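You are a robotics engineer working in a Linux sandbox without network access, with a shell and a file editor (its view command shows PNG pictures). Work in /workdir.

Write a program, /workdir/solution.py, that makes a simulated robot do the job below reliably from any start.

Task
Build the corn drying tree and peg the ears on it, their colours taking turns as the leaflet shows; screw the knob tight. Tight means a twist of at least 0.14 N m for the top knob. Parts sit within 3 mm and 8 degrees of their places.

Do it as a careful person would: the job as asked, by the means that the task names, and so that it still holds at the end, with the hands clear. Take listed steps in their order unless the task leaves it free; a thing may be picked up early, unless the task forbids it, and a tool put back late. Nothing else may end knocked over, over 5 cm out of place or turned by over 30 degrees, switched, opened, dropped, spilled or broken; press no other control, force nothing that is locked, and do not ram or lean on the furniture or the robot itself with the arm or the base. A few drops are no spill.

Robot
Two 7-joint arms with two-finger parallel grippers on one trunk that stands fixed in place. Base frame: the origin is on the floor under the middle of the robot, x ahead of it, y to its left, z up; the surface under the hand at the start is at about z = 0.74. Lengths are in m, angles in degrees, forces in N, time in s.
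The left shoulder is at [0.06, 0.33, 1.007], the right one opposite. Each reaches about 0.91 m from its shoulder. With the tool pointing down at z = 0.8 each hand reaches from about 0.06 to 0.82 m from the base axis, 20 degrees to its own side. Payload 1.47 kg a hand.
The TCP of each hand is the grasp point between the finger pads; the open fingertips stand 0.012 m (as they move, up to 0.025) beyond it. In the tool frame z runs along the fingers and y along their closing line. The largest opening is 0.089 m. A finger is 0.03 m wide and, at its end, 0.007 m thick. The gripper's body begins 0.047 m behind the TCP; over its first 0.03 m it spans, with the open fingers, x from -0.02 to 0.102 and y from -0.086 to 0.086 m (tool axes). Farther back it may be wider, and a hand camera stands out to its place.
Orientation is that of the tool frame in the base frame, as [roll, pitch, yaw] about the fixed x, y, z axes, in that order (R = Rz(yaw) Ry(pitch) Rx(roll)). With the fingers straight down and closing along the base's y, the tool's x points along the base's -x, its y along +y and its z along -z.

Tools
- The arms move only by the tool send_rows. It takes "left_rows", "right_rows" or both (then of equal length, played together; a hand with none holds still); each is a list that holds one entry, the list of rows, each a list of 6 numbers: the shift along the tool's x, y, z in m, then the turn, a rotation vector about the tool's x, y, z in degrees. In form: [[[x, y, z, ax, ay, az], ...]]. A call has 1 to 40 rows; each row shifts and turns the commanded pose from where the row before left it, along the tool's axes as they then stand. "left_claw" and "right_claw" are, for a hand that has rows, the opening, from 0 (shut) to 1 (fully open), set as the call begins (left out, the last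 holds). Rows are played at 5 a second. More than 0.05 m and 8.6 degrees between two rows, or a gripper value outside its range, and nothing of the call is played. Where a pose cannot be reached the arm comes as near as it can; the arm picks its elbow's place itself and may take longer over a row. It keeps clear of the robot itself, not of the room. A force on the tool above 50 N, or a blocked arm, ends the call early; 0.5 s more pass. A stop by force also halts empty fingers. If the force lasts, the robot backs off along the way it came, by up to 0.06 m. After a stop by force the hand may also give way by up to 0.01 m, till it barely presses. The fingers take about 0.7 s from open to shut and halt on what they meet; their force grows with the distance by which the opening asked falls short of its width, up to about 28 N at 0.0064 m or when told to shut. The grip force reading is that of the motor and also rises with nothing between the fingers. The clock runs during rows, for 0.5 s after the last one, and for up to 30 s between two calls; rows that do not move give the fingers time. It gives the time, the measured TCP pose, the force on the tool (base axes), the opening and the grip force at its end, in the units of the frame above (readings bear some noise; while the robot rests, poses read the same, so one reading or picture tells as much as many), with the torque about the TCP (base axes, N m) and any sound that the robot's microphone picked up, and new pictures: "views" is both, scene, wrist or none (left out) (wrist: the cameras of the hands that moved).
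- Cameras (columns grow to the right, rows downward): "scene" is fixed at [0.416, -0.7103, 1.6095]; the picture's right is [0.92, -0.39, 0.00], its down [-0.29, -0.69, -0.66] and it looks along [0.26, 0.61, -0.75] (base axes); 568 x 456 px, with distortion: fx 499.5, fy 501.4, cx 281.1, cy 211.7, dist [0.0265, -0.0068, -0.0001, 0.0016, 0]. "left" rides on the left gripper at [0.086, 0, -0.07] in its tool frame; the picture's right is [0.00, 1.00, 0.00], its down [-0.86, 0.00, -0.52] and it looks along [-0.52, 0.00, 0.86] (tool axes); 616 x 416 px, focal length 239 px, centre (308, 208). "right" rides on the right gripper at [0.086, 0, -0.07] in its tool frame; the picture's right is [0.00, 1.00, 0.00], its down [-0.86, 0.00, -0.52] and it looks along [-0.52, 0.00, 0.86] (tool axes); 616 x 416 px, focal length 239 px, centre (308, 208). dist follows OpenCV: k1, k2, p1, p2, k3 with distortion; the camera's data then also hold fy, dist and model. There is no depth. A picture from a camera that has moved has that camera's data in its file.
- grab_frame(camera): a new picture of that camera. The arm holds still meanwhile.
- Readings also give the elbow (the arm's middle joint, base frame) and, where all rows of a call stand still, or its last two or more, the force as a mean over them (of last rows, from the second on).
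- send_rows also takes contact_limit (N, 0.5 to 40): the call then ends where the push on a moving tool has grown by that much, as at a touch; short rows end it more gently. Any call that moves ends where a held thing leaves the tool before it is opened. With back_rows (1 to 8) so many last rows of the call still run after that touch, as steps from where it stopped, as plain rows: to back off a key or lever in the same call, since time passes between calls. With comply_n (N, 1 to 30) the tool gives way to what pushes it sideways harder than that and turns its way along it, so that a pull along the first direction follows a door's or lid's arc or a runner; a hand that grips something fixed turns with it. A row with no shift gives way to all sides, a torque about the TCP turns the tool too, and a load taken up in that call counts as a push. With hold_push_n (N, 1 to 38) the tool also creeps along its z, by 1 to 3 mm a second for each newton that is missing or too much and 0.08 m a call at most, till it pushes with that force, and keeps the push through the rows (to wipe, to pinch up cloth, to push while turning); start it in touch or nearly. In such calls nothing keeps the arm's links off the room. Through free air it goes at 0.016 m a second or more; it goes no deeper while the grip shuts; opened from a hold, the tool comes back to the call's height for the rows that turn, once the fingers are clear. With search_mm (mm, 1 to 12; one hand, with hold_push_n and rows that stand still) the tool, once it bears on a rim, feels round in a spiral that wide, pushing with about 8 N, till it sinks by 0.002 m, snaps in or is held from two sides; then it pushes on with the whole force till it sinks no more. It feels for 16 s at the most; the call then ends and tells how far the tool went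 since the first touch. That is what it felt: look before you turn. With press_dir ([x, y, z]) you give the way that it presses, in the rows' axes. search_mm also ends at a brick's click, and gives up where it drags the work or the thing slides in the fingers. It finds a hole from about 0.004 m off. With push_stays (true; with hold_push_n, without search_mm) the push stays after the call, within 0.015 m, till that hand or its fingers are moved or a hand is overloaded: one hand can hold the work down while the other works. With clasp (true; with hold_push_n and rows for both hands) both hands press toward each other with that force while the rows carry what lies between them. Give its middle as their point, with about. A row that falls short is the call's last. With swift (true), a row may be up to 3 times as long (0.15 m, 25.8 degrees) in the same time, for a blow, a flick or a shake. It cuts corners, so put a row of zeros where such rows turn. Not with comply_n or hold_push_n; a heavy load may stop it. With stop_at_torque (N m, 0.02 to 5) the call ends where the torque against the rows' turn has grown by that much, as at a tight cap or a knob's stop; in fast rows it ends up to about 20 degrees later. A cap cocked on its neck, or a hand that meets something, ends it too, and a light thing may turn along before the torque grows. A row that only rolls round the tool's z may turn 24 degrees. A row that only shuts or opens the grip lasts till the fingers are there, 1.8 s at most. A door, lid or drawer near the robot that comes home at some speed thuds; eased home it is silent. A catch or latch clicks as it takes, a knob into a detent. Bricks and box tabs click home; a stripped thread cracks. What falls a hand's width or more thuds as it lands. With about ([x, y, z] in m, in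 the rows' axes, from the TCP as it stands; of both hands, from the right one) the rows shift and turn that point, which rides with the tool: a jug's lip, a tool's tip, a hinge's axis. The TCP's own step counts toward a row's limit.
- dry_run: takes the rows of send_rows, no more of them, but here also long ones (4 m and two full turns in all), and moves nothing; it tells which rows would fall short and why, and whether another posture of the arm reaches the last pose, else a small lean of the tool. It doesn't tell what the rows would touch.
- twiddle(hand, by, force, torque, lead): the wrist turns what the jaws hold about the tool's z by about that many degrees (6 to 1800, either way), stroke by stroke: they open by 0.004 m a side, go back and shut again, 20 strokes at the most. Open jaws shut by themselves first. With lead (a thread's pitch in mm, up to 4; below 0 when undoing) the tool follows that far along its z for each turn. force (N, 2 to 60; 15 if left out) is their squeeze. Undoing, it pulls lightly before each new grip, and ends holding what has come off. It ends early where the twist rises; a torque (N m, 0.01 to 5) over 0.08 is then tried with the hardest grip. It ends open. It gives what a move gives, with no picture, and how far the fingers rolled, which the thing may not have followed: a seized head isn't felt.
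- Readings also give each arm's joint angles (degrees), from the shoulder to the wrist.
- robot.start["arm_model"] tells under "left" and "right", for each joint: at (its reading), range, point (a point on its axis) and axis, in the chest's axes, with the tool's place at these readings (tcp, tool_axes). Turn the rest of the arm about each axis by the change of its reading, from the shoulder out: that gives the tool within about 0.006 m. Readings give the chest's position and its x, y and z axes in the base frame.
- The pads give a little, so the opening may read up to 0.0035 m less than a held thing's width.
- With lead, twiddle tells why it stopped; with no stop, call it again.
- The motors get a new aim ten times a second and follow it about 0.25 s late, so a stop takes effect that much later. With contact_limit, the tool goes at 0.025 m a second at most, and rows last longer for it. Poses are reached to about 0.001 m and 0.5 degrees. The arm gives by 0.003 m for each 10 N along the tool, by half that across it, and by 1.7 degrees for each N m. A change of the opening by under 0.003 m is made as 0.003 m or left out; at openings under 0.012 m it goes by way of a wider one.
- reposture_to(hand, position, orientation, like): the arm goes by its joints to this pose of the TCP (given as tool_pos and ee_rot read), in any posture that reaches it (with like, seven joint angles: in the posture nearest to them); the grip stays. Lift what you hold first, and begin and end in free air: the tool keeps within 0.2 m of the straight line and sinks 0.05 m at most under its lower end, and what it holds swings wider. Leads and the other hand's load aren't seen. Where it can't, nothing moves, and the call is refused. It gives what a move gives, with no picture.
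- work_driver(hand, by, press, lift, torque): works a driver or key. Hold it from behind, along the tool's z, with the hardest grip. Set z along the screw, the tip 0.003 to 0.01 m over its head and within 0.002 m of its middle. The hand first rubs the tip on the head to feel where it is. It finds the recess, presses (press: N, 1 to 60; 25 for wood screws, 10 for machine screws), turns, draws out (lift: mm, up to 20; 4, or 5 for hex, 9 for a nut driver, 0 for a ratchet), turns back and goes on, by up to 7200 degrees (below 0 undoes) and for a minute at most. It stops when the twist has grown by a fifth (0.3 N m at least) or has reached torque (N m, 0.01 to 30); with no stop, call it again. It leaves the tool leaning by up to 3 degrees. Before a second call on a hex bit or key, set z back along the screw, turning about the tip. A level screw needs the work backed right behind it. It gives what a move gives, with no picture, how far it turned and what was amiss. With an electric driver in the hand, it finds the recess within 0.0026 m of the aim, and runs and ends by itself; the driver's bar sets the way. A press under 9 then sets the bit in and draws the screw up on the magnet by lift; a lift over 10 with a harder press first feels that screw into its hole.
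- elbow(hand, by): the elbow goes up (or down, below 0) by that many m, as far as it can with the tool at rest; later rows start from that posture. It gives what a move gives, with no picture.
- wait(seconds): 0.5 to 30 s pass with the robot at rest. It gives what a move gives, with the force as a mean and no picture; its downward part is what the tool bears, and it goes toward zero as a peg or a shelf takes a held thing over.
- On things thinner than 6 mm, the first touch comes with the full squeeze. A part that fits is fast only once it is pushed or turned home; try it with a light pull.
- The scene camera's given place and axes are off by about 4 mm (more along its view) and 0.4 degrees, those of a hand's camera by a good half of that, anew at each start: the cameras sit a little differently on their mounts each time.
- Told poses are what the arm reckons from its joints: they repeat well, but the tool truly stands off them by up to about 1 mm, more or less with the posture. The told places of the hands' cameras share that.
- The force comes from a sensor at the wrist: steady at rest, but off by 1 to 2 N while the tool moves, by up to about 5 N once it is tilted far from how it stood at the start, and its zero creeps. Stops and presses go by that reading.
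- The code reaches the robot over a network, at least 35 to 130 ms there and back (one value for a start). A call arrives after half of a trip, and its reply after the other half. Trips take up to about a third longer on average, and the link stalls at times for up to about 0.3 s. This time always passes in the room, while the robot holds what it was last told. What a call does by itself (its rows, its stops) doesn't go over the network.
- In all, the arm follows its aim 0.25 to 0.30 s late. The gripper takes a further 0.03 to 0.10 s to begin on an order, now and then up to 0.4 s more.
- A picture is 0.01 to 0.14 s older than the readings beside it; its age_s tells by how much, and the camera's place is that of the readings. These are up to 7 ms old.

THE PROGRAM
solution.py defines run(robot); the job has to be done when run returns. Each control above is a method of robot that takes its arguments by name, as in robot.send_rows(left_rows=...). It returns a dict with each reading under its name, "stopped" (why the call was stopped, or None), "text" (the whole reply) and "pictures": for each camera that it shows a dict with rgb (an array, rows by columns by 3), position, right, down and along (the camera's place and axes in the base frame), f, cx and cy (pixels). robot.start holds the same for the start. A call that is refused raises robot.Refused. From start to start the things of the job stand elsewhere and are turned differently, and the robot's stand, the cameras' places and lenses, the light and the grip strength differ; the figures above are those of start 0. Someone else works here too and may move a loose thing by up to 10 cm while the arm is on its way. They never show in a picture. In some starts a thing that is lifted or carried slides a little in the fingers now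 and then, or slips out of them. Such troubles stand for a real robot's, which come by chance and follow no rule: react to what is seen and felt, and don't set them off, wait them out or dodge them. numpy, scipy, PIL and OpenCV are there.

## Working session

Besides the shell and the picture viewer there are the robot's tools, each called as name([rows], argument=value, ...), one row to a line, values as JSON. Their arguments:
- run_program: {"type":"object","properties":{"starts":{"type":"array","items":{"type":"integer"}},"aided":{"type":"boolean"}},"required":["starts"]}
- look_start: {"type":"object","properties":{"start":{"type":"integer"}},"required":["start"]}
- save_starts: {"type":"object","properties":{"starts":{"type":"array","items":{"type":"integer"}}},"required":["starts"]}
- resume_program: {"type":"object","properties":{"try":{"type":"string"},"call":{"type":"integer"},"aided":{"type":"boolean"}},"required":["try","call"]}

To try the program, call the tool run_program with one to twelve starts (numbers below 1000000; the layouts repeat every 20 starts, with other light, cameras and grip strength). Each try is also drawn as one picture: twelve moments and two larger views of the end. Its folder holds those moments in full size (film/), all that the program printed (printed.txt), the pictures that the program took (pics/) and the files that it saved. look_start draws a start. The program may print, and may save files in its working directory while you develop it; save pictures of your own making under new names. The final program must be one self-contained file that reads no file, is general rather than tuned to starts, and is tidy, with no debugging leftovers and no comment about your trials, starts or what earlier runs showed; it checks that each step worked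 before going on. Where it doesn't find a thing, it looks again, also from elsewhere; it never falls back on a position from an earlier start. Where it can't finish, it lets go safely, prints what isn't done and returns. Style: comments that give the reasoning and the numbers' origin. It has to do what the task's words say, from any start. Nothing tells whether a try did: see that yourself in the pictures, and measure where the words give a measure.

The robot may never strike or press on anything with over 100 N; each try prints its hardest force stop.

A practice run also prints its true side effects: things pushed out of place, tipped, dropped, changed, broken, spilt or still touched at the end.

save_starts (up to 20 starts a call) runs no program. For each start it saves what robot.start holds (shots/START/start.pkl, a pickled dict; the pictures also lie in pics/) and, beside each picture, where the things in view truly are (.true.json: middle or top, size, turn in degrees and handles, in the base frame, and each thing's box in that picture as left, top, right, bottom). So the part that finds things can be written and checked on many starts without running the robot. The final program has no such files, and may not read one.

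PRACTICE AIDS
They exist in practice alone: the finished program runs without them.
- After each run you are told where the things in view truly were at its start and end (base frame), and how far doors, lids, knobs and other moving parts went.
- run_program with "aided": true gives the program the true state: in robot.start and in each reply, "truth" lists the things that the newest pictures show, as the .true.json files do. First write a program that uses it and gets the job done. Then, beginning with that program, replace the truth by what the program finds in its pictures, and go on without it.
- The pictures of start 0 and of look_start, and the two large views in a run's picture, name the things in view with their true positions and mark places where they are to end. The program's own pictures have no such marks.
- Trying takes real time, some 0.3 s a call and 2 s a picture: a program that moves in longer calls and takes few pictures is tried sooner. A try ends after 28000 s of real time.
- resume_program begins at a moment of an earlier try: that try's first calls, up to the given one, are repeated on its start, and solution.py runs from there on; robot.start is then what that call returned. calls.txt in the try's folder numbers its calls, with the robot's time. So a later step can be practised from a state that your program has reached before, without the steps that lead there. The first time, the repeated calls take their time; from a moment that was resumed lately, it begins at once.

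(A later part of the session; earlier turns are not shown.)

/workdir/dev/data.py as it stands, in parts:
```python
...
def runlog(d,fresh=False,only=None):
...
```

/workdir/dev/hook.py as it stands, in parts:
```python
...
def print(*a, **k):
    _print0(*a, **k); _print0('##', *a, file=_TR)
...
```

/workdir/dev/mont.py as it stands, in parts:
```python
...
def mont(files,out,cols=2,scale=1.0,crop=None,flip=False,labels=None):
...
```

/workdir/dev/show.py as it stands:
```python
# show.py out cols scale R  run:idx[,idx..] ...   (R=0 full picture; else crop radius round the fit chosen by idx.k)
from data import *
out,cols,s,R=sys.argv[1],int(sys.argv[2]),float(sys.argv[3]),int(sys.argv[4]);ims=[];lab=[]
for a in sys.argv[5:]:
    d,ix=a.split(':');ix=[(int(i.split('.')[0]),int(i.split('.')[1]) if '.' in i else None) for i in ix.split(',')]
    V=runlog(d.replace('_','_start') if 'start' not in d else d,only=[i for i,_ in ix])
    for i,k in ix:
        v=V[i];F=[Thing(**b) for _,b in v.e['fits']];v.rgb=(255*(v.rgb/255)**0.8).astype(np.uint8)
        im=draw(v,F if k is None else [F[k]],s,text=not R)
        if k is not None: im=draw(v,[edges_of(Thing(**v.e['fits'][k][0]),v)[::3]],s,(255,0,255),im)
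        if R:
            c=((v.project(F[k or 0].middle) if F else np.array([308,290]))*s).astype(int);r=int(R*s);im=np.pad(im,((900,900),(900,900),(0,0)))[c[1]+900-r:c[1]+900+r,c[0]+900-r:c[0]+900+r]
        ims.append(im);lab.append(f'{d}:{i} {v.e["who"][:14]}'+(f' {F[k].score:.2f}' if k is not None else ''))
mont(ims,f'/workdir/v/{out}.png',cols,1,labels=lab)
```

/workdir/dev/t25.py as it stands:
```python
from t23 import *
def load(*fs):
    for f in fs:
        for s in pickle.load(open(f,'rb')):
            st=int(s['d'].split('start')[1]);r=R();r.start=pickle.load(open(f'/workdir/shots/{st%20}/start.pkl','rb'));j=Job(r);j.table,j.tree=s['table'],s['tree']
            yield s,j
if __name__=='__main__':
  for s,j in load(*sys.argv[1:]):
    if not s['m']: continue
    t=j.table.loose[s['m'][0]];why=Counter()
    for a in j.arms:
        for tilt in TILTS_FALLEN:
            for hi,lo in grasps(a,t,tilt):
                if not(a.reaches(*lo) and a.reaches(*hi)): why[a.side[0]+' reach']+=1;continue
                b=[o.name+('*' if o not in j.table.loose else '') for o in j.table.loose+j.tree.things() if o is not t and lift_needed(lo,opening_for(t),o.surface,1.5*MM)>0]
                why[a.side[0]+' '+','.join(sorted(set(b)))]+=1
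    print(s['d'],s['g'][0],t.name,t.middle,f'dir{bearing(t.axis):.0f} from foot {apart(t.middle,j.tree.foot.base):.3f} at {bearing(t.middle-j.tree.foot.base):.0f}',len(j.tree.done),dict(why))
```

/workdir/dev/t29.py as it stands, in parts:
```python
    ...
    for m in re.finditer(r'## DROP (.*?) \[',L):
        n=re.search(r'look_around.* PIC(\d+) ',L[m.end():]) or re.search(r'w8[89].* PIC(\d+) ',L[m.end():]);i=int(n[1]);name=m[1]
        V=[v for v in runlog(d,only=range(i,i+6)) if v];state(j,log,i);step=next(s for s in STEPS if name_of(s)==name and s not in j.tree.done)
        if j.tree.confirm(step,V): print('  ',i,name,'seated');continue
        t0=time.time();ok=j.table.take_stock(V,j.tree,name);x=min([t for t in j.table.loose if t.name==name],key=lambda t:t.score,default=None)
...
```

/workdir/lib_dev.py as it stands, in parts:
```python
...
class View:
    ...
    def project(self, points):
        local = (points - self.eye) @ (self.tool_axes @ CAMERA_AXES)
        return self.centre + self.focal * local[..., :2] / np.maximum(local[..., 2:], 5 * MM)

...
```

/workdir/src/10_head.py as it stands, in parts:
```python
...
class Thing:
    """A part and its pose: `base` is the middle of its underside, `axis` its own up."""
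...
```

run_program(starts=[132,133,134,135,136,137,138,139,141,143], aided=true)

```text
start 132: the program ran to its end; ended at 576 s after 183 calls; force stops 0; side effects: none; picture: runs/016_start132/film.png
truly, at the start (base frame, m): drying tree foot middle [0.676, -0.04, 0.827], turned 27.0 degrees; short spacer middle [0.448, -0.007, 0.754], turned -82.0 degrees; large peg wheel middle [0.526, -0.37, 0.758], turned -94.0 degrees; yellow corn ear middle [0.644, 0.183, 0.776], turned -118.0 degrees; red corn ear middle [0.411, 0.341, 0.772], turned -79.0 degrees; yellow corn ear middle [0.726, 0.364, 0.772], turned 104.0 degrees; red corn ear middle [0.411, 0.193, 0.772], turned -151.0 degrees; yellow corn ear middle [0.465, 0.154, 0.776], turned -90.0 degrees; red corn ear middle [0.595, 0.22, 0.776], turned -90.0 degrees; yellow corn ear middle [0.675, 0.248, 0.776], turned 149.0 degrees; red corn ear middle [0.595, 0.154, 0.776], turned -90.0 degrees; long spacer middle [0.464, -0.119, 0.774], turned -82.0 degrees; small peg wheel middle [0.708, -0.383, 0.758], turned -94.0 degrees; purple corn ear middle [0.783, 0.258, 0.772], turned -154.0 degrees; cream corn ear middle [0.614, 0.383, 0.772], turned 137.0 degrees; purple corn ear middle [0.503, 0.219, 0.776], turned -148.0 degrees
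truly, at the end (base frame, m): drying tree foot middle [0.658, -0.039, 0.827], turned 30.0 degrees; large peg wheel middle [0.659, -0.039, 0.791], turned -15.0 degrees; yellow corn ear middle [0.644, 0.183, 0.776], turned -118.0 degrees; red corn ear middle [0.411, 0.341, 0.772], turned -79.0 degrees; yellow corn ear middle [0.726, 0.364, 0.772], turned 104.0 degrees; red corn ear middle [0.411, 0.193, 0.772], turned -151.0 degrees; yellow corn ear middle [0.465, 0.154, 0.776], turned -90.0 degrees; red corn ear middle [0.595, 0.22, 0.776], turned -90.0 degrees; yellow corn ear middle [0.675, 0.248, 0.776], turned 149.0 degrees; red corn ear middle [0.595, 0.154, 0.776], turned -90.0 degrees; long spacer middle [0.658, -0.039, 0.833], turned -9.0 degrees; small peg wheel middle [0.658, -0.04, 0.877], turned -60.0 degrees; purple corn ear middle [0.783, 0.258, 0.772], turned -154.0 degrees; cream corn ear middle [0.614, 0.383, 0.772], turned 137.0 degrees; purple corn ear middle [0.503, 0.219, 0.776], turned -148.0 degrees; cream corn ear middle [0.536, 0.384, 0.772], turned 108.0 degrees
DROP short spacer [ 0.45 -0.01  0.85] 74.1
Mishap: dev
DROP large wheel [ 0.56 -0.28  0.9 ] 149.3
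Mishap: dev
DROP long spacer [ 0.51 -0.1   0.89] 232.8
Mishap: dev
DROP washer [ 0.48 -0.06  0.87] 328.9
Mishap: dev
DROP knob [0.44 0.05 0.86] 392.2
Mishap: dev
Mishap: the knob is no longer where it was
Not done: the tree lacks 4 x yellow ear, 4 x red ear, 3 x purple ear, 3 x cream ear
real 750 cpu 85 pics 79

start 133: the program ran to its end; ended at 444 s after 143 calls; force stops 0; side effects: none; picture: runs/016_start133/film.png
truly, at the start (base frame, m): drying tree foot middle [0.663, -0.002, 0.827], turned -24.0 degrees; short spacer middle [0.456, 0.016, 0.754], turned -85.0 degrees; large peg wheel middle [0.539, -0.293, 0.758], turned -92.0 degrees; yellow corn ear middle [0.784, 0.374, 0.772], turned -57.0 degrees; red corn ear middle [0.465, 0.27, 0.776], turned -90.0 degrees; yellow corn ear middle [0.728, 0.294, 0.776], turned 96.0 degrees; red corn ear middle [0.513, 0.414, 0.772], turned 38.0 degrees; yellow corn ear middle [0.465, 0.204, 0.776], turned -90.0 degrees; red corn ear middle [0.595, 0.27, 0.776], turned -90.0 degrees; yellow corn ear middle [0.662, 0.411, 0.772], turned 126.0 degrees; red corn ear middle [0.616, 0.21, 0.776], turned -168.0 degrees; long spacer middle [0.467, -0.096, 0.774], turned -85.0 degrees; small peg wheel middle [0.721, -0.301, 0.758], turned -92.0 degrees; purple corn ear middle [0.784, 0.243, 0.772], turned 147.0 degrees; cream corn ear middle [0.572, 0.44, 0.772], turned -162.0 degrees; purple corn ear middle [0.531, 0.289, 0.776], turned -95.0 degrees
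truly, at the end (base frame, m): drying tree foot middle [0.642, -0.012, 0.827], turned -24.0 degrees; short spacer middle [0.643, -0.012, 0.767], turned -111.0 degrees; large peg wheel middle [0.642, -0.011, 0.791], turned -15.0 degrees; yellow corn ear middle [0.784, 0.374, 0.772], turned -57.0 degrees; red corn ear middle [0.465, 0.27, 0.776], turned -90.0 degrees; yellow corn ear middle [0.728, 0.294, 0.776], turned 96.0 degrees; red corn ear middle [0.513, 0.414, 0.772], turned 38.0 degrees; yellow corn ear middle [0.465, 0.204, 0.776], turned -90.0 degrees; red corn ear middle [0.595, 0.27, 0.776], turned -90.0 degrees; yellow corn ear middle [0.662, 0.411, 0.772], turned 126.0 degrees; red corn ear middle [0.616, 0.21, 0.776], turned -168.0 degrees; long spacer middle [0.642, -0.012, 0.833], turned -100.0 degrees; small peg wheel middle [0.642, -0.011, 0.877], turned -89.0 degrees; purple corn ear middle [0.784, 0.243, 0.772], turned 147.0 degrees; cream corn ear middle [0.572, 0.44, 0.772], turned -162.0 degrees; purple corn ear middle [0.531, 0.289, 0.776], turned -95.0 degrees
DROP short spacer [0.55 0.   0.91] 76.9
Mishap: dev
DROP long spacer [ 0.58 -0.04  0.95] 185.5
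Mishap: dev
DROP washer [ 0.49 -0.04  0.87] 291.9
Mishap: dev
Mishap: the right hand was stopped: stopped in row 11 (right hand): the held thing left the tool; the commanded pose is now the measured one
DROP knob [0.47 0.06 0.87] 393.4
Mishap: dev
Not done: the tree lacks 4 x yellow ear, 4 x red ear, 3 x purple ear, 3 x cream ear
real 595 cpu 85 pics 64

start 134: the program ran to its end; ended at 505 s after 156 calls; force stops 0; side effects: none; picture: runs/016_start134/film.png
truly, at the start (base frame, m): drying tree foot middle [0.589, 0.016, 0.827], turned 177.0 degrees; short spacer middle [0.405, 0.063, 0.754], turned -85.0 degrees; large peg wheel middle [0.492, -0.237, 0.758], turned -92.0 degrees; yellow corn ear middle [0.655, 0.461, 0.772], turned -126.0 degrees; red corn ear middle [0.375, 0.458, 0.772], turned -129.0 degrees; yellow corn ear middle [0.734, 0.381, 0.772], turned 5.0 degrees; red corn ear middle [0.415, 0.386, 0.776], turned -90.0 degrees; yellow corn ear middle [0.415, 0.254, 0.776], turned -90.0 degrees; red corn ear middle [0.543, 0.272, 0.776], turned -147.0 degrees; yellow corn ear middle [0.59, 0.34, 0.776], turned -1.0 degrees; red corn ear middle [0.692, 0.241, 0.776], turned 176.0 degrees; long spacer middle [0.415, -0.049, 0.774], turned -85.0 degrees; small peg wheel middle [0.674, -0.242, 0.758], turned -92.0 degrees; purple corn ear middle [0.64, 0.328, 0.776], turned -27.0 degrees; cream corn ear middle [0.545, 0.386, 0.776], turned -90.0 degrees; purple corn ear middle [0.478, 0.478, 0.772], turned 32.0 degrees
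truly, at the end (base frame, m): drying tree foot middle [0.563, 0.091, 0.827], turned 175.0 degrees; large peg wheel middle [0.564, 0.091, 0.791], turned -80.0 degrees; yellow corn ear middle [0.655, 0.461, 0.772], turned -126.0 degrees; red corn ear middle [0.375, 0.458, 0.772], turned -129.0 degrees; yellow corn ear middle [0.734, 0.381, 0.772], turned 5.0 degrees; red corn ear middle [0.415, 0.386, 0.776], turned -90.0 degrees; yellow corn ear middle [0.415, 0.254, 0.776], turned -90.0 degrees; red corn ear middle [0.543, 0.272, 0.776], turned -147.0 degrees; yellow corn ear middle [0.59, 0.34, 0.776], turned -1.0 degrees; red corn ear middle [0.692, 0.241, 0.776], turned 176.0 degrees; long spacer middle [0.563, 0.091, 0.833], turned -127.0 degrees; small peg wheel middle [0.563, 0.09, 0.877], turned -50.0 degrees; purple corn ear middle [0.64, 0.328, 0.776], turned -27.0 degrees; cream corn ear middle [0.545, 0.386, 0.776], turned -90.0 degrees; purple corn ear middle [0.478, 0.478, 0.772], turned 32.0 degrees; cream corn ear middle [0.48, 0.386, 0.776], turned -90.0 degrees
DROP short spacer [0.4  0.06 0.85] 57.9
Mishap: dev
DROP long spacer [ 0.53 -0.    0.94] 164.2
Mishap: dev
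DROP washer [0.41 0.01 0.85] 390.4
Mishap: dev
DROP knob [0.4  0.12 0.85] 453.4
Mishap: dev
Not done: the tree lacks 4 x yellow ear, 4 x red ear, 3 x purple ear, 3 x cream ear
real 713 cpu 107 pics 63

start 135: the program ran to its end; ended at 428 s after 140 calls; force stops 0; side effects: none; picture: runs/016_start135/film.png
truly, at the start (base frame, m): drying tree foot middle [0.625, -0.066, 0.827], turned -36.0 degrees; short spacer middle [0.441, -0.041, 0.754], turned -94.0 degrees; large peg wheel middle [0.538, -0.36, 0.758], turned -90.0 degrees; yellow corn ear middle [0.781, 0.297, 0.772], turned -179.0 degrees; red corn ear middle [0.469, 0.376, 0.772], turned 59.0 degrees; yellow corn ear middle [0.729, 0.304, 0.776], turned 110.0 degrees; red corn ear middle [0.495, 0.242, 0.776], turned -165.0 degrees; yellow corn ear middle [0.448, 0.139, 0.776], turned 148.0 degrees; red corn ear middle [0.595, 0.22, 0.776], turned -90.0 degrees; yellow corn ear middle [0.663, 0.312, 0.776], turned -173.0 degrees; red corn ear middle [0.595, 0.154, 0.776], turned -90.0 degrees; long spacer middle [0.434, -0.154, 0.774], turned -94.0 degrees; small peg wheel middle [0.72, -0.36, 0.758], turned -90.0 degrees; purple corn ear middle [0.709, 0.228, 0.776], turned 53.0 degrees; cream corn ear middle [0.65, 0.252, 0.776], turned 60.0 degrees; purple corn ear middle [0.528, 0.383, 0.772], turned -31.0 degrees
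truly, at the end (base frame, m): drying tree foot middle [0.625, -0.066, 0.827], turned -36.0 degrees; large peg wheel middle [0.625, -0.065, 0.791], turned -60.0 degrees; yellow corn ear middle [0.781, 0.297, 0.772], turned -179.0 degrees; red corn ear middle [0.469, 0.376, 0.772], turned 59.0 degrees; yellow corn ear middle [0.729, 0.304, 0.776], turned 110.0 degrees; red corn ear middle [0.495, 0.242, 0.776], turned -165.0 degrees; yellow corn ear middle [0.448, 0.139, 0.776], turned 148.0 degrees; red corn ear middle [0.595, 0.22, 0.776], turned -90.0 degrees; yellow corn ear middle [0.663, 0.312, 0.776], turned -173.0 degrees; red corn ear middle [0.595, 0.154, 0.776], turned -90.0 degrees; long spacer middle [0.626, -0.066, 0.833], turned -75.0 degrees; small peg wheel middle [0.625, -0.066, 0.877], turned -60.0 degrees; purple corn ear middle [0.709, 0.228, 0.776], turned 53.0 degrees; cream corn ear middle [0.65, 0.252, 0.776], turned 60.0 degrees; purple corn ear middle [0.528, 0.383, 0.772], turned -31.0 degrees; cream corn ear middle [0.411, 0.247, 0.772], turned -84.0 degrees
DROP large wheel [ 0.57 -0.24  0.92] 94.3
Mishap: dev
Mishap: the right hand was stopped: stopped in row 5 (right hand): the held thing left the tool; the commanded pose is now the measured one
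DROP long spacer [ 0.46 -0.14  0.88] 210.1
Mishap: dev
DROP washer [ 0.46 -0.09  0.87] 310.3
Mishap: dev
DROP knob [0.47 0.01 0.87] 377.0
Mishap: dev
Not done: the tree lacks 4 x yellow ear, 4 x red ear, 3 x purple ear, 3 x cream ear
real 579 cpu 68 pics 62

start 136: the program ran to its end; ended at 475 s after 165 calls; force stops 0; side effects: none; picture: runs/016_start136/film.png
truly, at the start (base frame, m): drying tree foot middle [0.73, -0.081, 0.827], turned -29.0 degrees; short spacer middle [0.499, -0.055, 0.754], turned -83.0 degrees; large peg wheel middle [0.588, -0.36, 0.758], turned -90.0 degrees; yellow corn ear middle [0.774, 0.36, 0.772], turned -152.0 degrees; red corn ear middle [0.558, 0.287, 0.776], turned -146.0 degrees; yellow corn ear middle [0.83, 0.29, 0.772], turned -25.0 degrees; red corn ear middle [0.454, 0.169, 0.772], turned -43.0 degrees; yellow corn ear middle [0.515, 0.154, 0.776], turned -90.0 degrees; red corn ear middle [0.76, 0.297, 0.776], turned -138.0 degrees; yellow corn ear middle [0.71, 0.286, 0.776], turned -90.0 degrees; red corn ear middle [0.683, 0.157, 0.776], turned -92.0 degrees; long spacer middle [0.513, -0.167, 0.774], turned -83.0 degrees; small peg wheel middle [0.77, -0.36, 0.758], turned -90.0 degrees; purple corn ear middle [0.834, 0.361, 0.772], turned 94.0 degrees; cream corn ear middle [0.644, 0.386, 0.772], turned -157.0 degrees; purple corn ear middle [0.549, 0.382, 0.772], turned 82.0 degrees
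truly, at the end (base frame, m): drying tree foot middle [0.658, -0.053, 0.827], turned -32.0 degrees; short spacer middle [0.658, -0.053, 0.767], turned -133.0 degrees; large peg wheel middle [0.657, -0.053, 0.791], turned -91.0 degrees; yellow corn ear middle [0.774, 0.36, 0.772], turned -152.0 degrees; red corn ear middle [0.558, 0.287, 0.776], turned -146.0 degrees; yellow corn ear middle [0.83, 0.29, 0.772], turned -25.0 degrees; red corn ear middle [0.454, 0.169, 0.772], turned -43.0 degrees; yellow corn ear middle [0.515, 0.154, 0.776], turned -90.0 degrees; red corn ear middle [0.76, 0.297, 0.776], turned -138.0 degrees; yellow corn ear middle [0.71, 0.286, 0.776], turned -90.0 degrees; red corn ear middle [0.683, 0.157, 0.776], turned -92.0 degrees; long spacer middle [0.658, -0.052, 0.833], turned -113.0 degrees; small peg wheel middle [0.657, -0.052, 0.877], turned -46.0 degrees; purple corn ear middle [0.834, 0.361, 0.772], turned 94.0 degrees; cream corn ear middle [0.644, 0.386, 0.772], turned -157.0 degrees; purple corn ear middle [0.549, 0.382, 0.772], turned 82.0 degrees
DROP short spacer [ 0.52 -0.06  0.87] 78.8
Mishap: dev
DROP long spacer [ 0.54 -0.15  0.89] 183.4
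Mishap: dev
DROP small wheel [ 0.76 -0.32  0.87] 257.1
Mishap: dev
DROP washer [ 0.56 -0.09  0.92] 322.9
Mishap: dev
Mishap: the right hand was stopped: stopped in row 4 (right hand): the held thing left the tool; the commanded pose is now the measured one
DROP knob [ 0.52 -0.01  0.88] 421.0
Mishap: dev
Not done: the tree lacks 4 x yellow ear, 4 x red ear, 3 x purple ear, 3 x cream ear
real 625 cpu 66 pics 72

start 137: the program ran to its end; ended at 968 s after 201 calls; force stops 0; side effects: tree knob on the floor; picture: runs/016_start137/film.png
truly, at the start (base frame, m): drying tree foot middle [0.684, -0.128, 0.827], turned 5.0 degrees; short spacer middle [0.447, -0.061, 0.754], turned -81.0 degrees; large peg wheel middle [0.539, -0.428, 0.758], turned -91.0 degrees; yellow corn ear middle [0.71, 0.117, 0.776], turned 141.0 degrees; red corn ear middle [0.578, 0.164, 0.776], turned 163.0 degrees; yellow corn ear middle [0.777, 0.231, 0.772], turned -66.0 degrees; red corn ear middle [0.421, 0.323, 0.772], turned 104.0 degrees; yellow corn ear middle [0.465, 0.104, 0.776], turned -90.0 degrees; red corn ear middle [0.782, 0.129, 0.772], turned 162.0 degrees; yellow corn ear middle [0.66, 0.236, 0.776], turned -90.0 degrees; red corn ear middle [0.607, 0.091, 0.776], turned -146.0 degrees; long spacer middle [0.466, -0.172, 0.774], turned -81.0 degrees; small peg wheel middle [0.721, -0.43, 0.758], turned -91.0 degrees; purple corn ear middle [0.72, 0.258, 0.776], turned -91.0 degrees; cream corn ear middle [0.624, 0.313, 0.772], turned -107.0 degrees; purple corn ear middle [0.511, 0.18, 0.776], turned 55.0 degrees
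truly, at the end (base frame, m): drying tree foot middle [0.624, -0.094, 0.827], turned 16.0 degrees; short spacer middle [0.624, -0.094, 0.767], turned -95.0 degrees; large peg wheel middle [0.624, -0.094, 0.791], turned -55.0 degrees; yellow corn ear middle [0.71, 0.117, 0.776], turned 141.0 degrees; red corn ear middle [0.578, 0.164, 0.776], turned 163.0 degrees; yellow corn ear middle [0.777, 0.231, 0.772], turned -66.0 degrees; red corn ear middle [0.421, 0.323, 0.772], turned 104.0 degrees; yellow corn ear middle [0.465, 0.104, 0.776], turned -90.0 degrees; red corn ear middle [0.782, 0.129, 0.772], turned 162.0 degrees; yellow corn ear middle [0.66, 0.236, 0.776], turned -90.0 degrees; red corn ear middle [0.607, 0.091, 0.776], turned -146.0 degrees; long spacer middle [0.623, -0.094, 0.833], turned -31.0 degrees; small peg wheel middle [0.624, -0.094, 0.877], turned -55.0 degrees; purple corn ear middle [0.72, 0.258, 0.776], turned -91.0 degrees; cream corn ear middle [0.624, 0.313, 0.772], turned -107.0 degrees; purple corn ear middle [0.511, 0.18, 0.776], turned 55.0 degrees
DROP short spacer [ 0.45 -0.06  0.85] 89.3
Mishap: dev
DROP long spacer [ 0.55 -0.13  0.92] 206.7
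Mishap: dev
DROP washer [ 0.46 -0.12  0.85] 367.6
Mishap: dev
DROP knob [ 0.52 -0.04  0.9 ] 456.9
Mishap: dev
Mishap: no knob is to be seen
Mishap: no knob can be brought to the tree
Mishap: no knob is to be seen
Mishap: no knob is to be seen
Not done: the tree lacks 4 x yellow ear, 4 x red ear, 1 x knob, 3 x purple ear, 3 x cream ear
Not done: the knob is not tight.
real 1915 cpu 1036 pics 113

start 138: the program ran to its end; ended at 1099 s after 288 calls; force stops 0; side effects: none; picture: runs/016_start138/film.png
truly, at the start (base frame, m): drying tree foot middle [0.602, -0.139, 0.827], turned 7.0 degrees; short spacer middle [0.402, -0.06, 0.754], turned -85.0 degrees; large peg wheel middle [0.493, -0.417, 0.758], turned -90.0 degrees; yellow corn ear middle [0.713, 0.311, 0.772], turned 167.0 degrees; red corn ear middle [0.482, 0.261, 0.776], turned -77.0 degrees; yellow corn ear middle [0.73, 0.228, 0.772], turned 136.0 degrees; red corn ear middle [0.535, 0.216, 0.776], turned 9.0 degrees; yellow corn ear middle [0.415, 0.104, 0.776], turned -90.0 degrees; red corn ear middle [0.545, 0.17, 0.776], turned -90.0 degrees; yellow corn ear middle [0.54, 0.327, 0.772], turned 28.0 degrees; red corn ear middle [0.522, 0.095, 0.776], turned 160.0 degrees; long spacer middle [0.411, -0.172, 0.774], turned -85.0 degrees; small peg wheel middle [0.675, -0.418, 0.758], turned -90.0 degrees; purple corn ear middle [0.673, 0.211, 0.776], turned 18.0 degrees; cream corn ear middle [0.613, 0.299, 0.772], turned 159.0 degrees; purple corn ear middle [0.368, 0.293, 0.772], turned 146.0 degrees
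truly, at the end (base frame, m): drying tree foot middle [0.648, -0.055, 0.827], turned 9.0 degrees; short spacer middle [0.648, -0.055, 0.767], turned -75.0 degrees; large peg wheel middle [0.648, -0.055, 0.791], turned -53.0 degrees; yellow corn ear middle [0.713, 0.311, 0.772], turned 167.0 degrees; red corn ear middle [0.482, 0.261, 0.776], turned -77.0 degrees; yellow corn ear middle [0.73, 0.228, 0.772], turned 136.0 degrees; red corn ear middle [0.535, 0.216, 0.776], turned 9.0 degrees; yellow corn ear middle [0.415, 0.104, 0.776], turned -90.0 degrees; red corn ear middle [0.545, 0.17, 0.776], turned -90.0 degrees; yellow corn ear middle [0.54, 0.327, 0.772], turned 28.0 degrees; red corn ear middle [0.522, 0.095, 0.776], turned 160.0 degrees; long spacer middle [0.648, -0.055, 0.833], turned 28.0 degrees; small peg wheel middle [0.647, -0.055, 0.877], turned -51.0 degrees; purple corn ear middle [0.673, 0.211, 0.776], turned 18.0 degrees; cream corn ear middle [0.613, 0.299, 0.772], turned 159.0 degrees; purple corn ear middle [0.368, 0.293, 0.772], turned 146.0 degrees
DROP short spacer [ 0.43 -0.07  0.87] 72.9
Mishap: dev
DROP large wheel [ 0.53 -0.3   0.93] 150.1
Mishap: dev
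DROP long spacer [ 0.47 -0.16  0.9 ] 217.7
Mishap: dev
DROP washer [ 0.44 -0.11  0.86] 497.9
Mishap: dev
DROP knob [ 0.51 -0.03  0.9 ] 555.4
Mishap: dev
Mishap: the knob is not seen in its seat
Mishap: the knob is not seen in its seat
Mishap: the knob is not seen in its seat
Mishap: the knob is no longer where it was
Not done: the tree lacks 4 x yellow ear, 4 x red ear, 1 x knob, 3 x purple ear, 3 x cream ear
Not done: the knob is not tight.
real 1725 cpu 220 pics 126

start 139: the program ran to its end; ended at 574 s after 170 calls; force stops 0; side effects: none; picture: runs/016_start139/film.png
truly, at the start (base frame, m): drying tree foot middle [0.718, -0.088, 0.827], turned -58.0 degrees; short spacer middle [0.504, -0.059, 0.754], turned -99.0 degrees; large peg wheel middle [0.588, -0.41, 0.758], turned -90.0 degrees; yellow corn ear middle [0.826, 0.259, 0.772], turned 23.0 degrees; red corn ear middle [0.562, 0.196, 0.776], turned 85.0 degrees; yellow corn ear middle [0.765, 0.296, 0.772], turned -158.0 degrees; red corn ear middle [0.626, 0.173, 0.776], turned -125.0 degrees; yellow corn ear middle [0.515, 0.104, 0.776], turned -90.0 degrees; red corn ear middle [0.832, 0.16, 0.772], turned -102.0 degrees; yellow corn ear middle [0.666, 0.312, 0.772], turned -78.0 degrees; red corn ear middle [0.714, 0.078, 0.776], turned 50.0 degrees; long spacer middle [0.486, -0.171, 0.774], turned -99.0 degrees; small peg wheel middle [0.77, -0.41, 0.758], turned -90.0 degrees; purple corn ear middle [0.762, 0.144, 0.776], turned -29.0 degrees; cream corn ear middle [0.693, 0.258, 0.776], turned -166.0 degrees; purple corn ear middle [0.461, 0.264, 0.772], turned -67.0 degrees
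truly, at the end (base frame, m): drying tree foot middle [0.599, -0.076, 0.832], turned -13.0 degrees; short spacer middle [0.593, -0.075, 0.773], turned -77.0 degrees; large peg wheel middle [0.596, -0.076, 0.796], turned -3.0 degrees; yellow corn ear middle [0.826, 0.259, 0.772], turned 23.0 degrees; red corn ear middle [0.562, 0.196, 0.776], turned 85.0 degrees; yellow corn ear middle [0.765, 0.296, 0.772], turned -158.0 degrees; red corn ear middle [0.626, 0.173, 0.776], turned -125.0 degrees; yellow corn ear middle [0.515, 0.104, 0.776], turned -90.0 degrees; red corn ear middle [0.832, 0.16, 0.772], turned -102.0 degrees; yellow corn ear middle [0.666, 0.312, 0.772], turned -78.0 degrees; red corn ear middle [0.714, 0.079, 0.776], turned 50.0 degrees; long spacer middle [0.599, -0.077, 0.838], turned -54.0 degrees; small peg wheel middle [0.604, -0.077, 0.882], turned -147.0 degrees; purple corn ear middle [0.762, 0.144, 0.776], turned -29.0 degrees; cream corn ear middle [0.693, 0.258, 0.776], turned -166.0 degrees; purple corn ear middle [0.461, 0.264, 0.772], turned -67.0 degrees
DROP short spacer [ 0.53 -0.06  0.87] 76.8
Mishap: dev
DROP washer [ 0.5  -0.12  0.85] 221.5
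Mishap: dev
DROP knob [ 0.55 -0.02  0.9 ] 291.8
Mishap: dev
Mishap: the knob is not seen in its seat
Mishap: the foot did not come along
Mishap: no knob can be brought to the tree
Mishap: no knob can be brought to the tree
Not done: the tree lacks 4 x yellow ear, 4 x red ear, 1 x knob, 3 x purple ear, 3 x cream ear
Not done: the knob is not tight.
real 782 cpu 130 pics 90

start 141: the program ran to its end; ended at 447 s after 139 calls; force stops 0; side effects: none; picture: runs/016_start141/film.png
truly, at the start (base frame, m): drying tree foot middle [0.68, 0.007, 0.827], turned 148.0 degrees; short spacer middle [0.498, 0.063, 0.754], turned -86.0 degrees; large peg wheel middle [0.593, -0.278, 0.758], turned -90.0 degrees; yellow corn ear middle [0.775, 0.386, 0.776], turned -90.0 degrees; red corn ear middle [0.626, 0.319, 0.776], turned 145.0 degrees; yellow corn ear middle [0.71, 0.32, 0.776], turned -90.0 degrees; red corn ear middle [0.471, 0.476, 0.772], turned -1.0 degrees; yellow corn ear middle [0.515, 0.254, 0.776], turned -90.0 degrees; red corn ear middle [0.816, 0.452, 0.772], turned -130.0 degrees; yellow corn ear middle [0.68, 0.464, 0.772], turned 134.0 degrees; red corn ear middle [0.645, 0.254, 0.776], turned -90.0 degrees; long spacer middle [0.505, -0.05, 0.774], turned -86.0 degrees; small peg wheel middle [0.775, -0.277, 0.758], turned -90.0 degrees; purple corn ear middle [0.774, 0.292, 0.776], turned -3.0 degrees; cream corn ear middle [0.645, 0.386, 0.776], turned -90.0 degrees; purple corn ear middle [0.535, 0.398, 0.776], turned -142.0 degrees
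truly, at the end (base frame, m): drying tree foot middle [0.657, -0.027, 0.827], turned 149.0 degrees; short spacer middle [0.657, -0.027, 0.767], turned -54.0 degrees; large peg wheel middle [0.657, -0.028, 0.791], turned -29.0 degrees; yellow corn ear middle [0.775, 0.386, 0.776], turned -90.0 degrees; red corn ear middle [0.626, 0.319, 0.776], turned 145.0 degrees; yellow corn ear middle [0.71, 0.32, 0.776], turned -90.0 degrees; red corn ear middle [0.471, 0.476, 0.772], turned -1.0 degrees; yellow corn ear middle [0.515, 0.254, 0.776], turned -90.0 degrees; red corn ear middle [0.816, 0.452, 0.772], turned -130.0 degrees; yellow corn ear middle [0.68, 0.464, 0.772], turned 134.0 degrees; red corn ear middle [0.645, 0.254, 0.776], turned -90.0 degrees; long spacer middle [0.658, -0.028, 0.833], turned -50.0 degrees; small peg wheel middle [0.657, -0.027, 0.877], turned -74.0 degrees; purple corn ear middle [0.774, 0.292, 0.776], turned -3.0 degrees; cream corn ear middle [0.645, 0.386, 0.776], turned -90.0 degrees; purple corn ear middle [0.535, 0.398, 0.776], turned -142.0 degrees
DROP long spacer [ 0.5  -0.05  0.86] 134.3
Mishap: dev
DROP washer [ 0.57 -0.01  0.93] 225.2
Mishap: dev
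Mishap: the washer cannot be put in place with this grip
DROP knob [0.5  0.12 0.86] 398.8
Mishap: dev
Not done: the tree lacks 4 x yellow ear, 4 x red ear, 3 x purple ear, 3 x cream ear
real 576 cpu 78 pics 66

start 143: the program ran to its end; ended at 498 s after 174 calls; force stops 0; side effects: none; picture: runs/016_start143/film.png
truly, at the start (base frame, m): drying tree foot middle [0.502, 0.069, 0.827], turned -70.0 degrees; short spacer middle [0.304, 0.066, 0.754], turned -91.0 degrees; large peg wheel middle [0.388, -0.26, 0.758], turned -90.0 degrees; yellow corn ear middle [0.586, 0.401, 0.776], turned -37.0 degrees; red corn ear middle [0.312, 0.477, 0.772], turned -66.0 degrees; yellow corn ear middle [0.596, 0.459, 0.772], turned 56.0 degrees; red corn ear middle [0.337, 0.396, 0.776], turned 115.0 degrees; yellow corn ear middle [0.315, 0.254, 0.776], turned -90.0 degrees; red corn ear middle [0.445, 0.32, 0.776], turned -90.0 degrees; yellow corn ear middle [0.5, 0.465, 0.772], turned 93.0 degrees; red corn ear middle [0.365, 0.227, 0.776], turned -157.0 degrees; small peg wheel middle [0.57, -0.26, 0.758], turned -90.0 degrees; purple corn ear middle [0.554, 0.293, 0.776], turned 121.0 degrees; cream corn ear middle [0.445, 0.386, 0.776], turned -90.0 degrees; purple corn ear middle [0.398, 0.343, 0.776], turned -72.0 degrees; cream corn ear middle [0.429, 0.458, 0.772], turned -162.0 degrees
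truly, at the end (base frame, m): drying tree foot middle [0.502, 0.069, 0.827], turned -70.0 degrees; large peg wheel middle [0.502, 0.069, 0.791], turned -65.0 degrees; yellow corn ear middle [0.586, 0.401, 0.776], turned -37.0 degrees; red corn ear middle [0.312, 0.477, 0.772], turned -66.0 degrees; yellow corn ear middle [0.596, 0.459, 0.772], turned 56.0 degrees; red corn ear middle [0.337, 0.396, 0.776], turned 115.0 degrees; yellow corn ear middle [0.315, 0.254, 0.776], turned -90.0 degrees; red corn ear middle [0.445, 0.32, 0.776], turned -90.0 degrees; yellow corn ear middle [0.5, 0.465, 0.772], turned 93.0 degrees; red corn ear middle [0.365, 0.227, 0.776], turned -157.0 degrees; long spacer middle [0.503, 0.069, 0.833], turned -100.0 degrees; small peg wheel middle [0.502, 0.068, 0.877], turned -65.0 degrees; purple corn ear middle [0.554, 0.293, 0.776], turned 121.0 degrees; cream corn ear middle [0.445, 0.386, 0.776], turned -90.0 degrees; purple corn ear middle [0.398, 0.343, 0.776], turned -72.0 degrees; cream corn ear middle [0.429, 0.458, 0.772], turned -162.0 degrees
DROP short spacer [0.34 0.07 0.87] 59.1
Mishap: dev
DROP long spacer [ 0.3  -0.05  0.86] 165.2
Mishap: dev
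DROP small wheel [ 0.56 -0.22  0.87] 231.6
Mishap: dev
DROP washer [0.36 0.02 0.88] 295.6
Mishap: dev
Mishap: the fingers did not close on the washer
DROP knob [0.31 0.12 0.85] 441.6
Mishap: dev
Not done: the tree lacks 4 x yellow ear, 4 x red ear, 3 x purple ear, 3 x cream ear
real 636 cpu 69 pics 73
```

```bash
cd /workdir; for r in 138 139; do awk '/DROP knob/{f=1} f' runs/016_start$r/trace.txt | grep "knob.*n1$\|##\|grip/set\|lower\|slide_foot/feel\|pick/travel.*PIC\|PIC" | grep -v "w8[89]" | sed -e 's/ F\[.*\] e\[[^]]*\]//; s/stopped in row.*the force/STOP/; s/_move1.move//; s/yaw[^ ]* //; s/^ *fit//' | cut -c1-110 | head -52; echo; done
```

```text
## DROP knob [ 0.51 -0.03  0.9 ] 555.4
## Mishap: dev
585.8 r travel/go/ [473.4  -8.4 844.8] h35 t-0 w38.8 PIC72 
 place_exactly knob [475.6  -7.9 740. ] d[-0.5  0.5  0. ] ax[0. 0.] s0.87 n1
590.9 r take/pick/grip/set_opening [476.9  -8.1 772.7] h35 t-0 w29.3  
594.2 r travel/go/ [648.1 -54.  975.2] h30 t-0 w28.8 PIC73 
 exactly knob [648.4 -53.7 943.4] d[1.1 0.9 0.9] ax[ 1.1 -0.7] s0.75 n1
 exactly knob [649.8 -53.1 942.6] d[0.6 0.5 1. ] ax[-8.5 -5.9] s0.52 n1
596.1 r add/put/lower/feel [647.8 -55.2 953.2] h30 t0 w28.8  
597.8 r add/put/lower/feel [647.6 -54.8 946.5] h30 t0 w28.8  STOP on the tool changed by as much as was asked;
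598.9 r add/put/lower/feel [647.8 -55.  946.5] h30 t0 w28.8  STOP on the tool changed by as much as was asked;
616.1 r insist/add/put/lower [649.9 -53.8 946.6] h30 t0 w28.8  the right tool went since the first touch: [0.0
617.2 r add/put/lower/feel [650.  -54.2 946.6] h30 t0 w28.8  STOP on the tool changed by as much as was asked;
634.4 r insist/add/put/lower [652.5 -53.2 946.4] h30 t0 w28.8  the right tool went since the first touch: [0.0
635.6 r add/put/lower/feel [652.5 -53.6 946.4] h30 t0 w28.8  STOP on the tool changed by as much as was asked;
652.8 r insist/add/put/lower [654.8 -53.2 946.4] h30 t0 w28.8  the right tool went since the first touch: [0.0
654.0 r add/put/lower/feel [654.5 -53.4 946.4] h30 t0 w28.8  STOP on the tool changed by as much as was asked;
671.2 r insist/add/put/lower [657.2 -53.1 946.2] h30 t1 w28.8  the right tool went since the first touch: [0.0
672.4 r add/put/lower/feel [657.1 -53.3 946.2] h30 t1 w28.8  STOP on the tool changed by as much as was asked;
689.6 r insist/add/put/lower [659.2 -52.7 946.3] h30 t1 w28.8  the right tool went since the first touch: [0.0
692.9 r travel/go/ [648.1 -54.9 973.7] h20 t0 w28.8 PIC74 
 exactly knob [649.2 -54.1 942.4] d[0.5 0.4 0.5] ax[-0.1 -1.3] s0.78 n1
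 exactly knob [644.8 -55.9 939.3] d[1.3 0.5 1.3] ax[7.5 1.5] s0.65 n1
694.8 r add/put/lower/feel [647.5 -55.1 952. ] h20 t-0 w28.8  
696.4 r add/put/lower/feel [648.2 -54.7 946.3] h20 t0 w28.8  STOP on the tool changed by as much as was asked;
697.6 r add/put/lower/feel [647.7 -55.2 946.3] h20 t0 w28.8  STOP on the tool changed by as much as was asked;
714.8 r insist/add/put/lower [646.1 -53.1 946.5] h19 t0 w28.8  the right tool went since the first touch: [-0.
716.0 r add/put/lower/feel [646.3 -52.5 946.6] h19 t-0 w28.8  STOP on the tool changed by as much as was asked
733.2 r insist/add/put/lower [644.6 -49.5 946.7] h19 t-0 w28.8  the right tool went since the first touch: [-0
734.3 r add/put/lower/feel [644.7 -49.2 946.7] h19 t-0 w28.8  STOP on the tool changed by as much as was asked
751.5 r insist/add/put/lower [642.4 -46.  946.7] h19 t-0 w28.8  the right tool went since the first touch: [-0
752.7 r add/put/lower/feel [642.8 -45.8 946.7] h19 t-0 w28.8  STOP on the tool changed by as much as was asked
762.6 r insist/add/put/lower [638.  -38.4 939.5] h19 t-0 w28.8  the right tool went since the first touch: [-0
763.7 r add/put/lower/feel [638.2 -38.1 939.5] h19 t0 w28.8  STOP on the tool changed by as much as was asked;
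766.0 r put/withdraw/ [638.  -38.7 977.6] h19 t0 w39.2 PIC75 
 confirm knob [650.1 -54.5 906.3] d[ 1.9 -0.3 -0.2] ax[-0.5  0.1] s0.30 n1
## Mishap: the knob is not seen in its seat
793.5 l travel/go/ [522.9  44.5 847.1] h-75 t12 w38.8 PIC82 
 place_exactly knob [524.   42.3 740. ] d[ 0.5 -0.5  0. ] ax[0. 0.] s0.75 n1
798.4 l take/pick/grip/set_opening [524.   44.4 775. ] h-75 t12 w30.4  
801.6 l travel/go/ [645.5 -53.8 977.1] h-30 t12 w30.4 PIC83 
 exactly knob [648.2 -54.4 943. ] d[0.9 0.4 0.9] ax[-0.9  0.2] s0.67 n1
 exactly knob [648.8 -54.8 943.1] d[1.3 0.1 1.1] ax[-4.9  1.1] s0.52 n1
803.7 l add/put/lower/feel [644.  -55.3 955. ] h-30 t11 w30.4  
805.5 l add/put/lower/feel [644.6 -54.1 946.6] h-30 t11 w30.4  STOP on the tool changed by as much as was aske
806.7 l add/put/lower/feel [644.6 -54.1 946.6] h-30 t11 w30.4  STOP on the tool changed by as much as was aske
823.9 l insist/add/put/lower [639.  -47.2 942. ] h-30 t10 w30.4  the left tool went since the first touch: [-0
825.0 l add/put/lower/feel [639.  -47.  941.7] h-30 t11 w30.4  STOP on the tool changed by as much as was aske
827.3 l put/withdraw/ [639.4 -47.1 978.6] h-30 t11 w39.2 PIC84 
 confirm knob [647.1 -54.8 906.5] d[ 0.3 -0.1  0. ] ax[0.6 1.3] s0.29 n1
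## Mishap: the knob is not seen in its seat
884.3 l travel/go/ [561.1 103.8 845.4] h-5 t-0 w38.8 PIC97 

## DROP knob [ 0.55 -0.02  0.9 ] 291.8
## Mishap: dev
322.6 r travel/go/ [493.1  10.2 847. ] h5 t12 w39.5 PIC48 
 place_exactly knob [495.7  10.1 744. ] d[ 0.2 -0.   0. ] ax[0. 0.] s0.62 n1
327.2 r take/pick/grip/set_opening [493.9  10.  779.1] h5 t12 w28.8  
330.4 r travel/go/ [653.9 -57.8 977.1] h20 t12 w28.8 PIC49 
 exactly knob [653.5 -58.2 940.4] d[-2.1 -0.8 -1.6] ax[-2.3  0.2] s0.71 n1
 exactly knob [653.2 -58.3 940. ] d[-0.5 -0.3 -1.6] ax[-2.2  0.4] s0.70 n1
332.2 r add/put/lower/feel [656.3 -56.1 957.8] h20 t10 w28.8  
334.2 r add/put/lower/feel [657.6 -55.7 947.3] h20 t10 w28.8  STOP on the tool changed by as much as was asked
335.3 r add/put/lower/feel [657.3 -55.8 947.5] h20 t10 w28.8  STOP on the tool changed by as much as was asked
351.5 r insist/add/put/lower [665.8 -53.7 942.5] h20 t10 w28.8  the right tool went since the first touch: [0.
352.6 r add/put/lower/feel [666.2 -53.6 942.2] h20 t10 w28.8  STOP on the tool changed by as much as was asked
354.8 r put/withdraw/ [666.1 -53.9 977.1] h20 t10 w39.2 PIC50 
 confirm knob [654.1 -57.3 906.6] d[-0.4 -0.4  0.1] ax[ 0.4 -0.1] s0.38 n1
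## Mishap: the knob is not seen in its seat
394.3 r travel/go/ [655.7 -57.5 958. ] h-37 t12 w42.3 PIC57 
403.3 r add/take/slide_foot/feel [ 613.5 -103.1  915.4] h-36 t11 w30.8  
407.1 r slide_foot/withdraw/ [ 616.5 -118.5  946.6] h-35 t11 w42.3 PIC58 
408.3 r slide_foot/withdraw/ [610.  -90.4 961.6] h-35 t11 w42.3 PIC59 
## Mishap: the foot did not come along
## Mishap: no knob can be brought to the tree
## Mishap: no knob can be brought to the tree
## Not done: the tree lacks 4 x yellow ear, 4 x red ear, 1 x knob, 3 x purple ear, 3 x cream ear
## Not done: the knob is not tight.
## real 782 cpu 130 pics 90
```

```bash
cd /workdir/dev && for r in 132 133 134 135 136 141 143; do awk '/DROP knob/{f=1} f' ../runs/016_start$r/trace.txt | grep -B1 "exactly knob.*n1$" | grep -o "PIC[0-9]*" | tr '\n' ' '; echo $r; done; python3 show.py k 6 2.2 48 016_138:72.0,73.0,82.0,83.0,97.0 016_139:48.0,49.0 015_120:47.0,48.0 015_122:47.0,48.0 2>&1 | tail -3; sed -n '/slide_foot/p' ../runs/016_start139/trace.txt | tail -7 | cut -c1-130
```

```text
PIC60 PIC63 PIC70 PIC71 PIC73 PIC74 PIC76 PIC77 132
PIC61 PIC62 133
PIC60 PIC61 134
PIC59 PIC60 135
PIC69 PIC70 136
PIC63 PIC64 141
PIC70 PIC71 143
66.3 r slide_foot/withdraw/_move1/move [654.7 -57.3 962.3] h59 t24 w41.7 F[-0.3  0.3  0. ] Tz-0.04 q[27, 24, -7, 94, 25, 47, -53] 
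397.5 r take/slide_foot/reach_down/feel [654.6 -57.2 901.2] h-37 t12 w42.3 F[-0.3 -0.2 -0.4] Tz0.03 q[35, 36, -10, 80, -6, 60, 67]
399.0 r add/take/slide_foot/set_opening [654.7 -57.2 901.2] h-37 t12 w30.8 F[-0.3 -0.3 -0.3] Tz0.03 q[35, 36, -10, 80, -6, 60, 67]
403.3 r add/take/slide_foot/feel [ 613.5 -103.1  915.4] h-36 t11 w30.8 F[-7.3 13.1 14.6] Tz0.0 q[34, 22, -10, 99, -6, 52, 64] e[20
405.8 r add/take/slide_foot/set_opening [610.6 -90.6 915.8] h-35 t11 w43.7 F[ 4.4  5.7 -2.4] Tz-0.06 q[35, 22, -10, 99, -6, 52, 64
407.1 r slide_foot/withdraw/_move1/move [ 616.5 -118.5  946.6] h-35 t11 w42.3 F[-0.3 -0.2 -0.5] Tz0.02 q[33, 22, -11, 94, -6, 59, 
408.3 r slide_foot/withdraw/_move1/move [610.  -90.4 961.6] h-35 t11 w42.3 F[-0.3 -0.3 -0.4] Tz0.03 q[35, 22, -10, 92, -7, 62, 64]
```

View /workdir/v/k.png

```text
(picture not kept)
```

```bash
cd /workdir/dev && cat > t38.py <<'E'
# collect close-up views of knobs after a drop
from t25 import *
out=[]
for d in sorted(glob.glob('/workdir/runs/01[2346]_*')):
    L=open(d+'/trace.txt').read()
    if 'DROP knob' not in L: continue
    L=L[L.index('DROP knob'):]
    ix=[int(m[1]) for m in re.finditer(r'PIC(\d+) \n +fit place_exactly knob .* n1\n',L)]
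    if not ix: continue
    V=runlog(d,only=ix)
    for i in ix: out.append((d.split('/')[-1][1:].replace('start','')+f':{i}',V[i],Thing(**V[i].e['fits'][0][1])))
pickle.dump(out,open('cache/knobs.pkl','wb'));print(len(out))
ims=[]
for n,v,t in out:
    im=cv2.resize((255*(v.rgb/255)**0.55).astype(np.uint8),None,fx=3,fy=3,interpolation=cv2.INTER_CUBIC);c=(v.project(t.middle)*3).astype(int);r=84
    ims.append(np.pad(im,((900,900),(900,900),(0,0)))[c[1]+900-r:c[1]+900+r,c[0]+900-r:c[0]+900+r])
mont(ims,'/workdir/v/k.png',8,1,labels=[f'{i} {n} {t.lean:.0f}' for i,(n,v,t) in enumerate(out)])
E
python3 t38.py
```

```text
34
```

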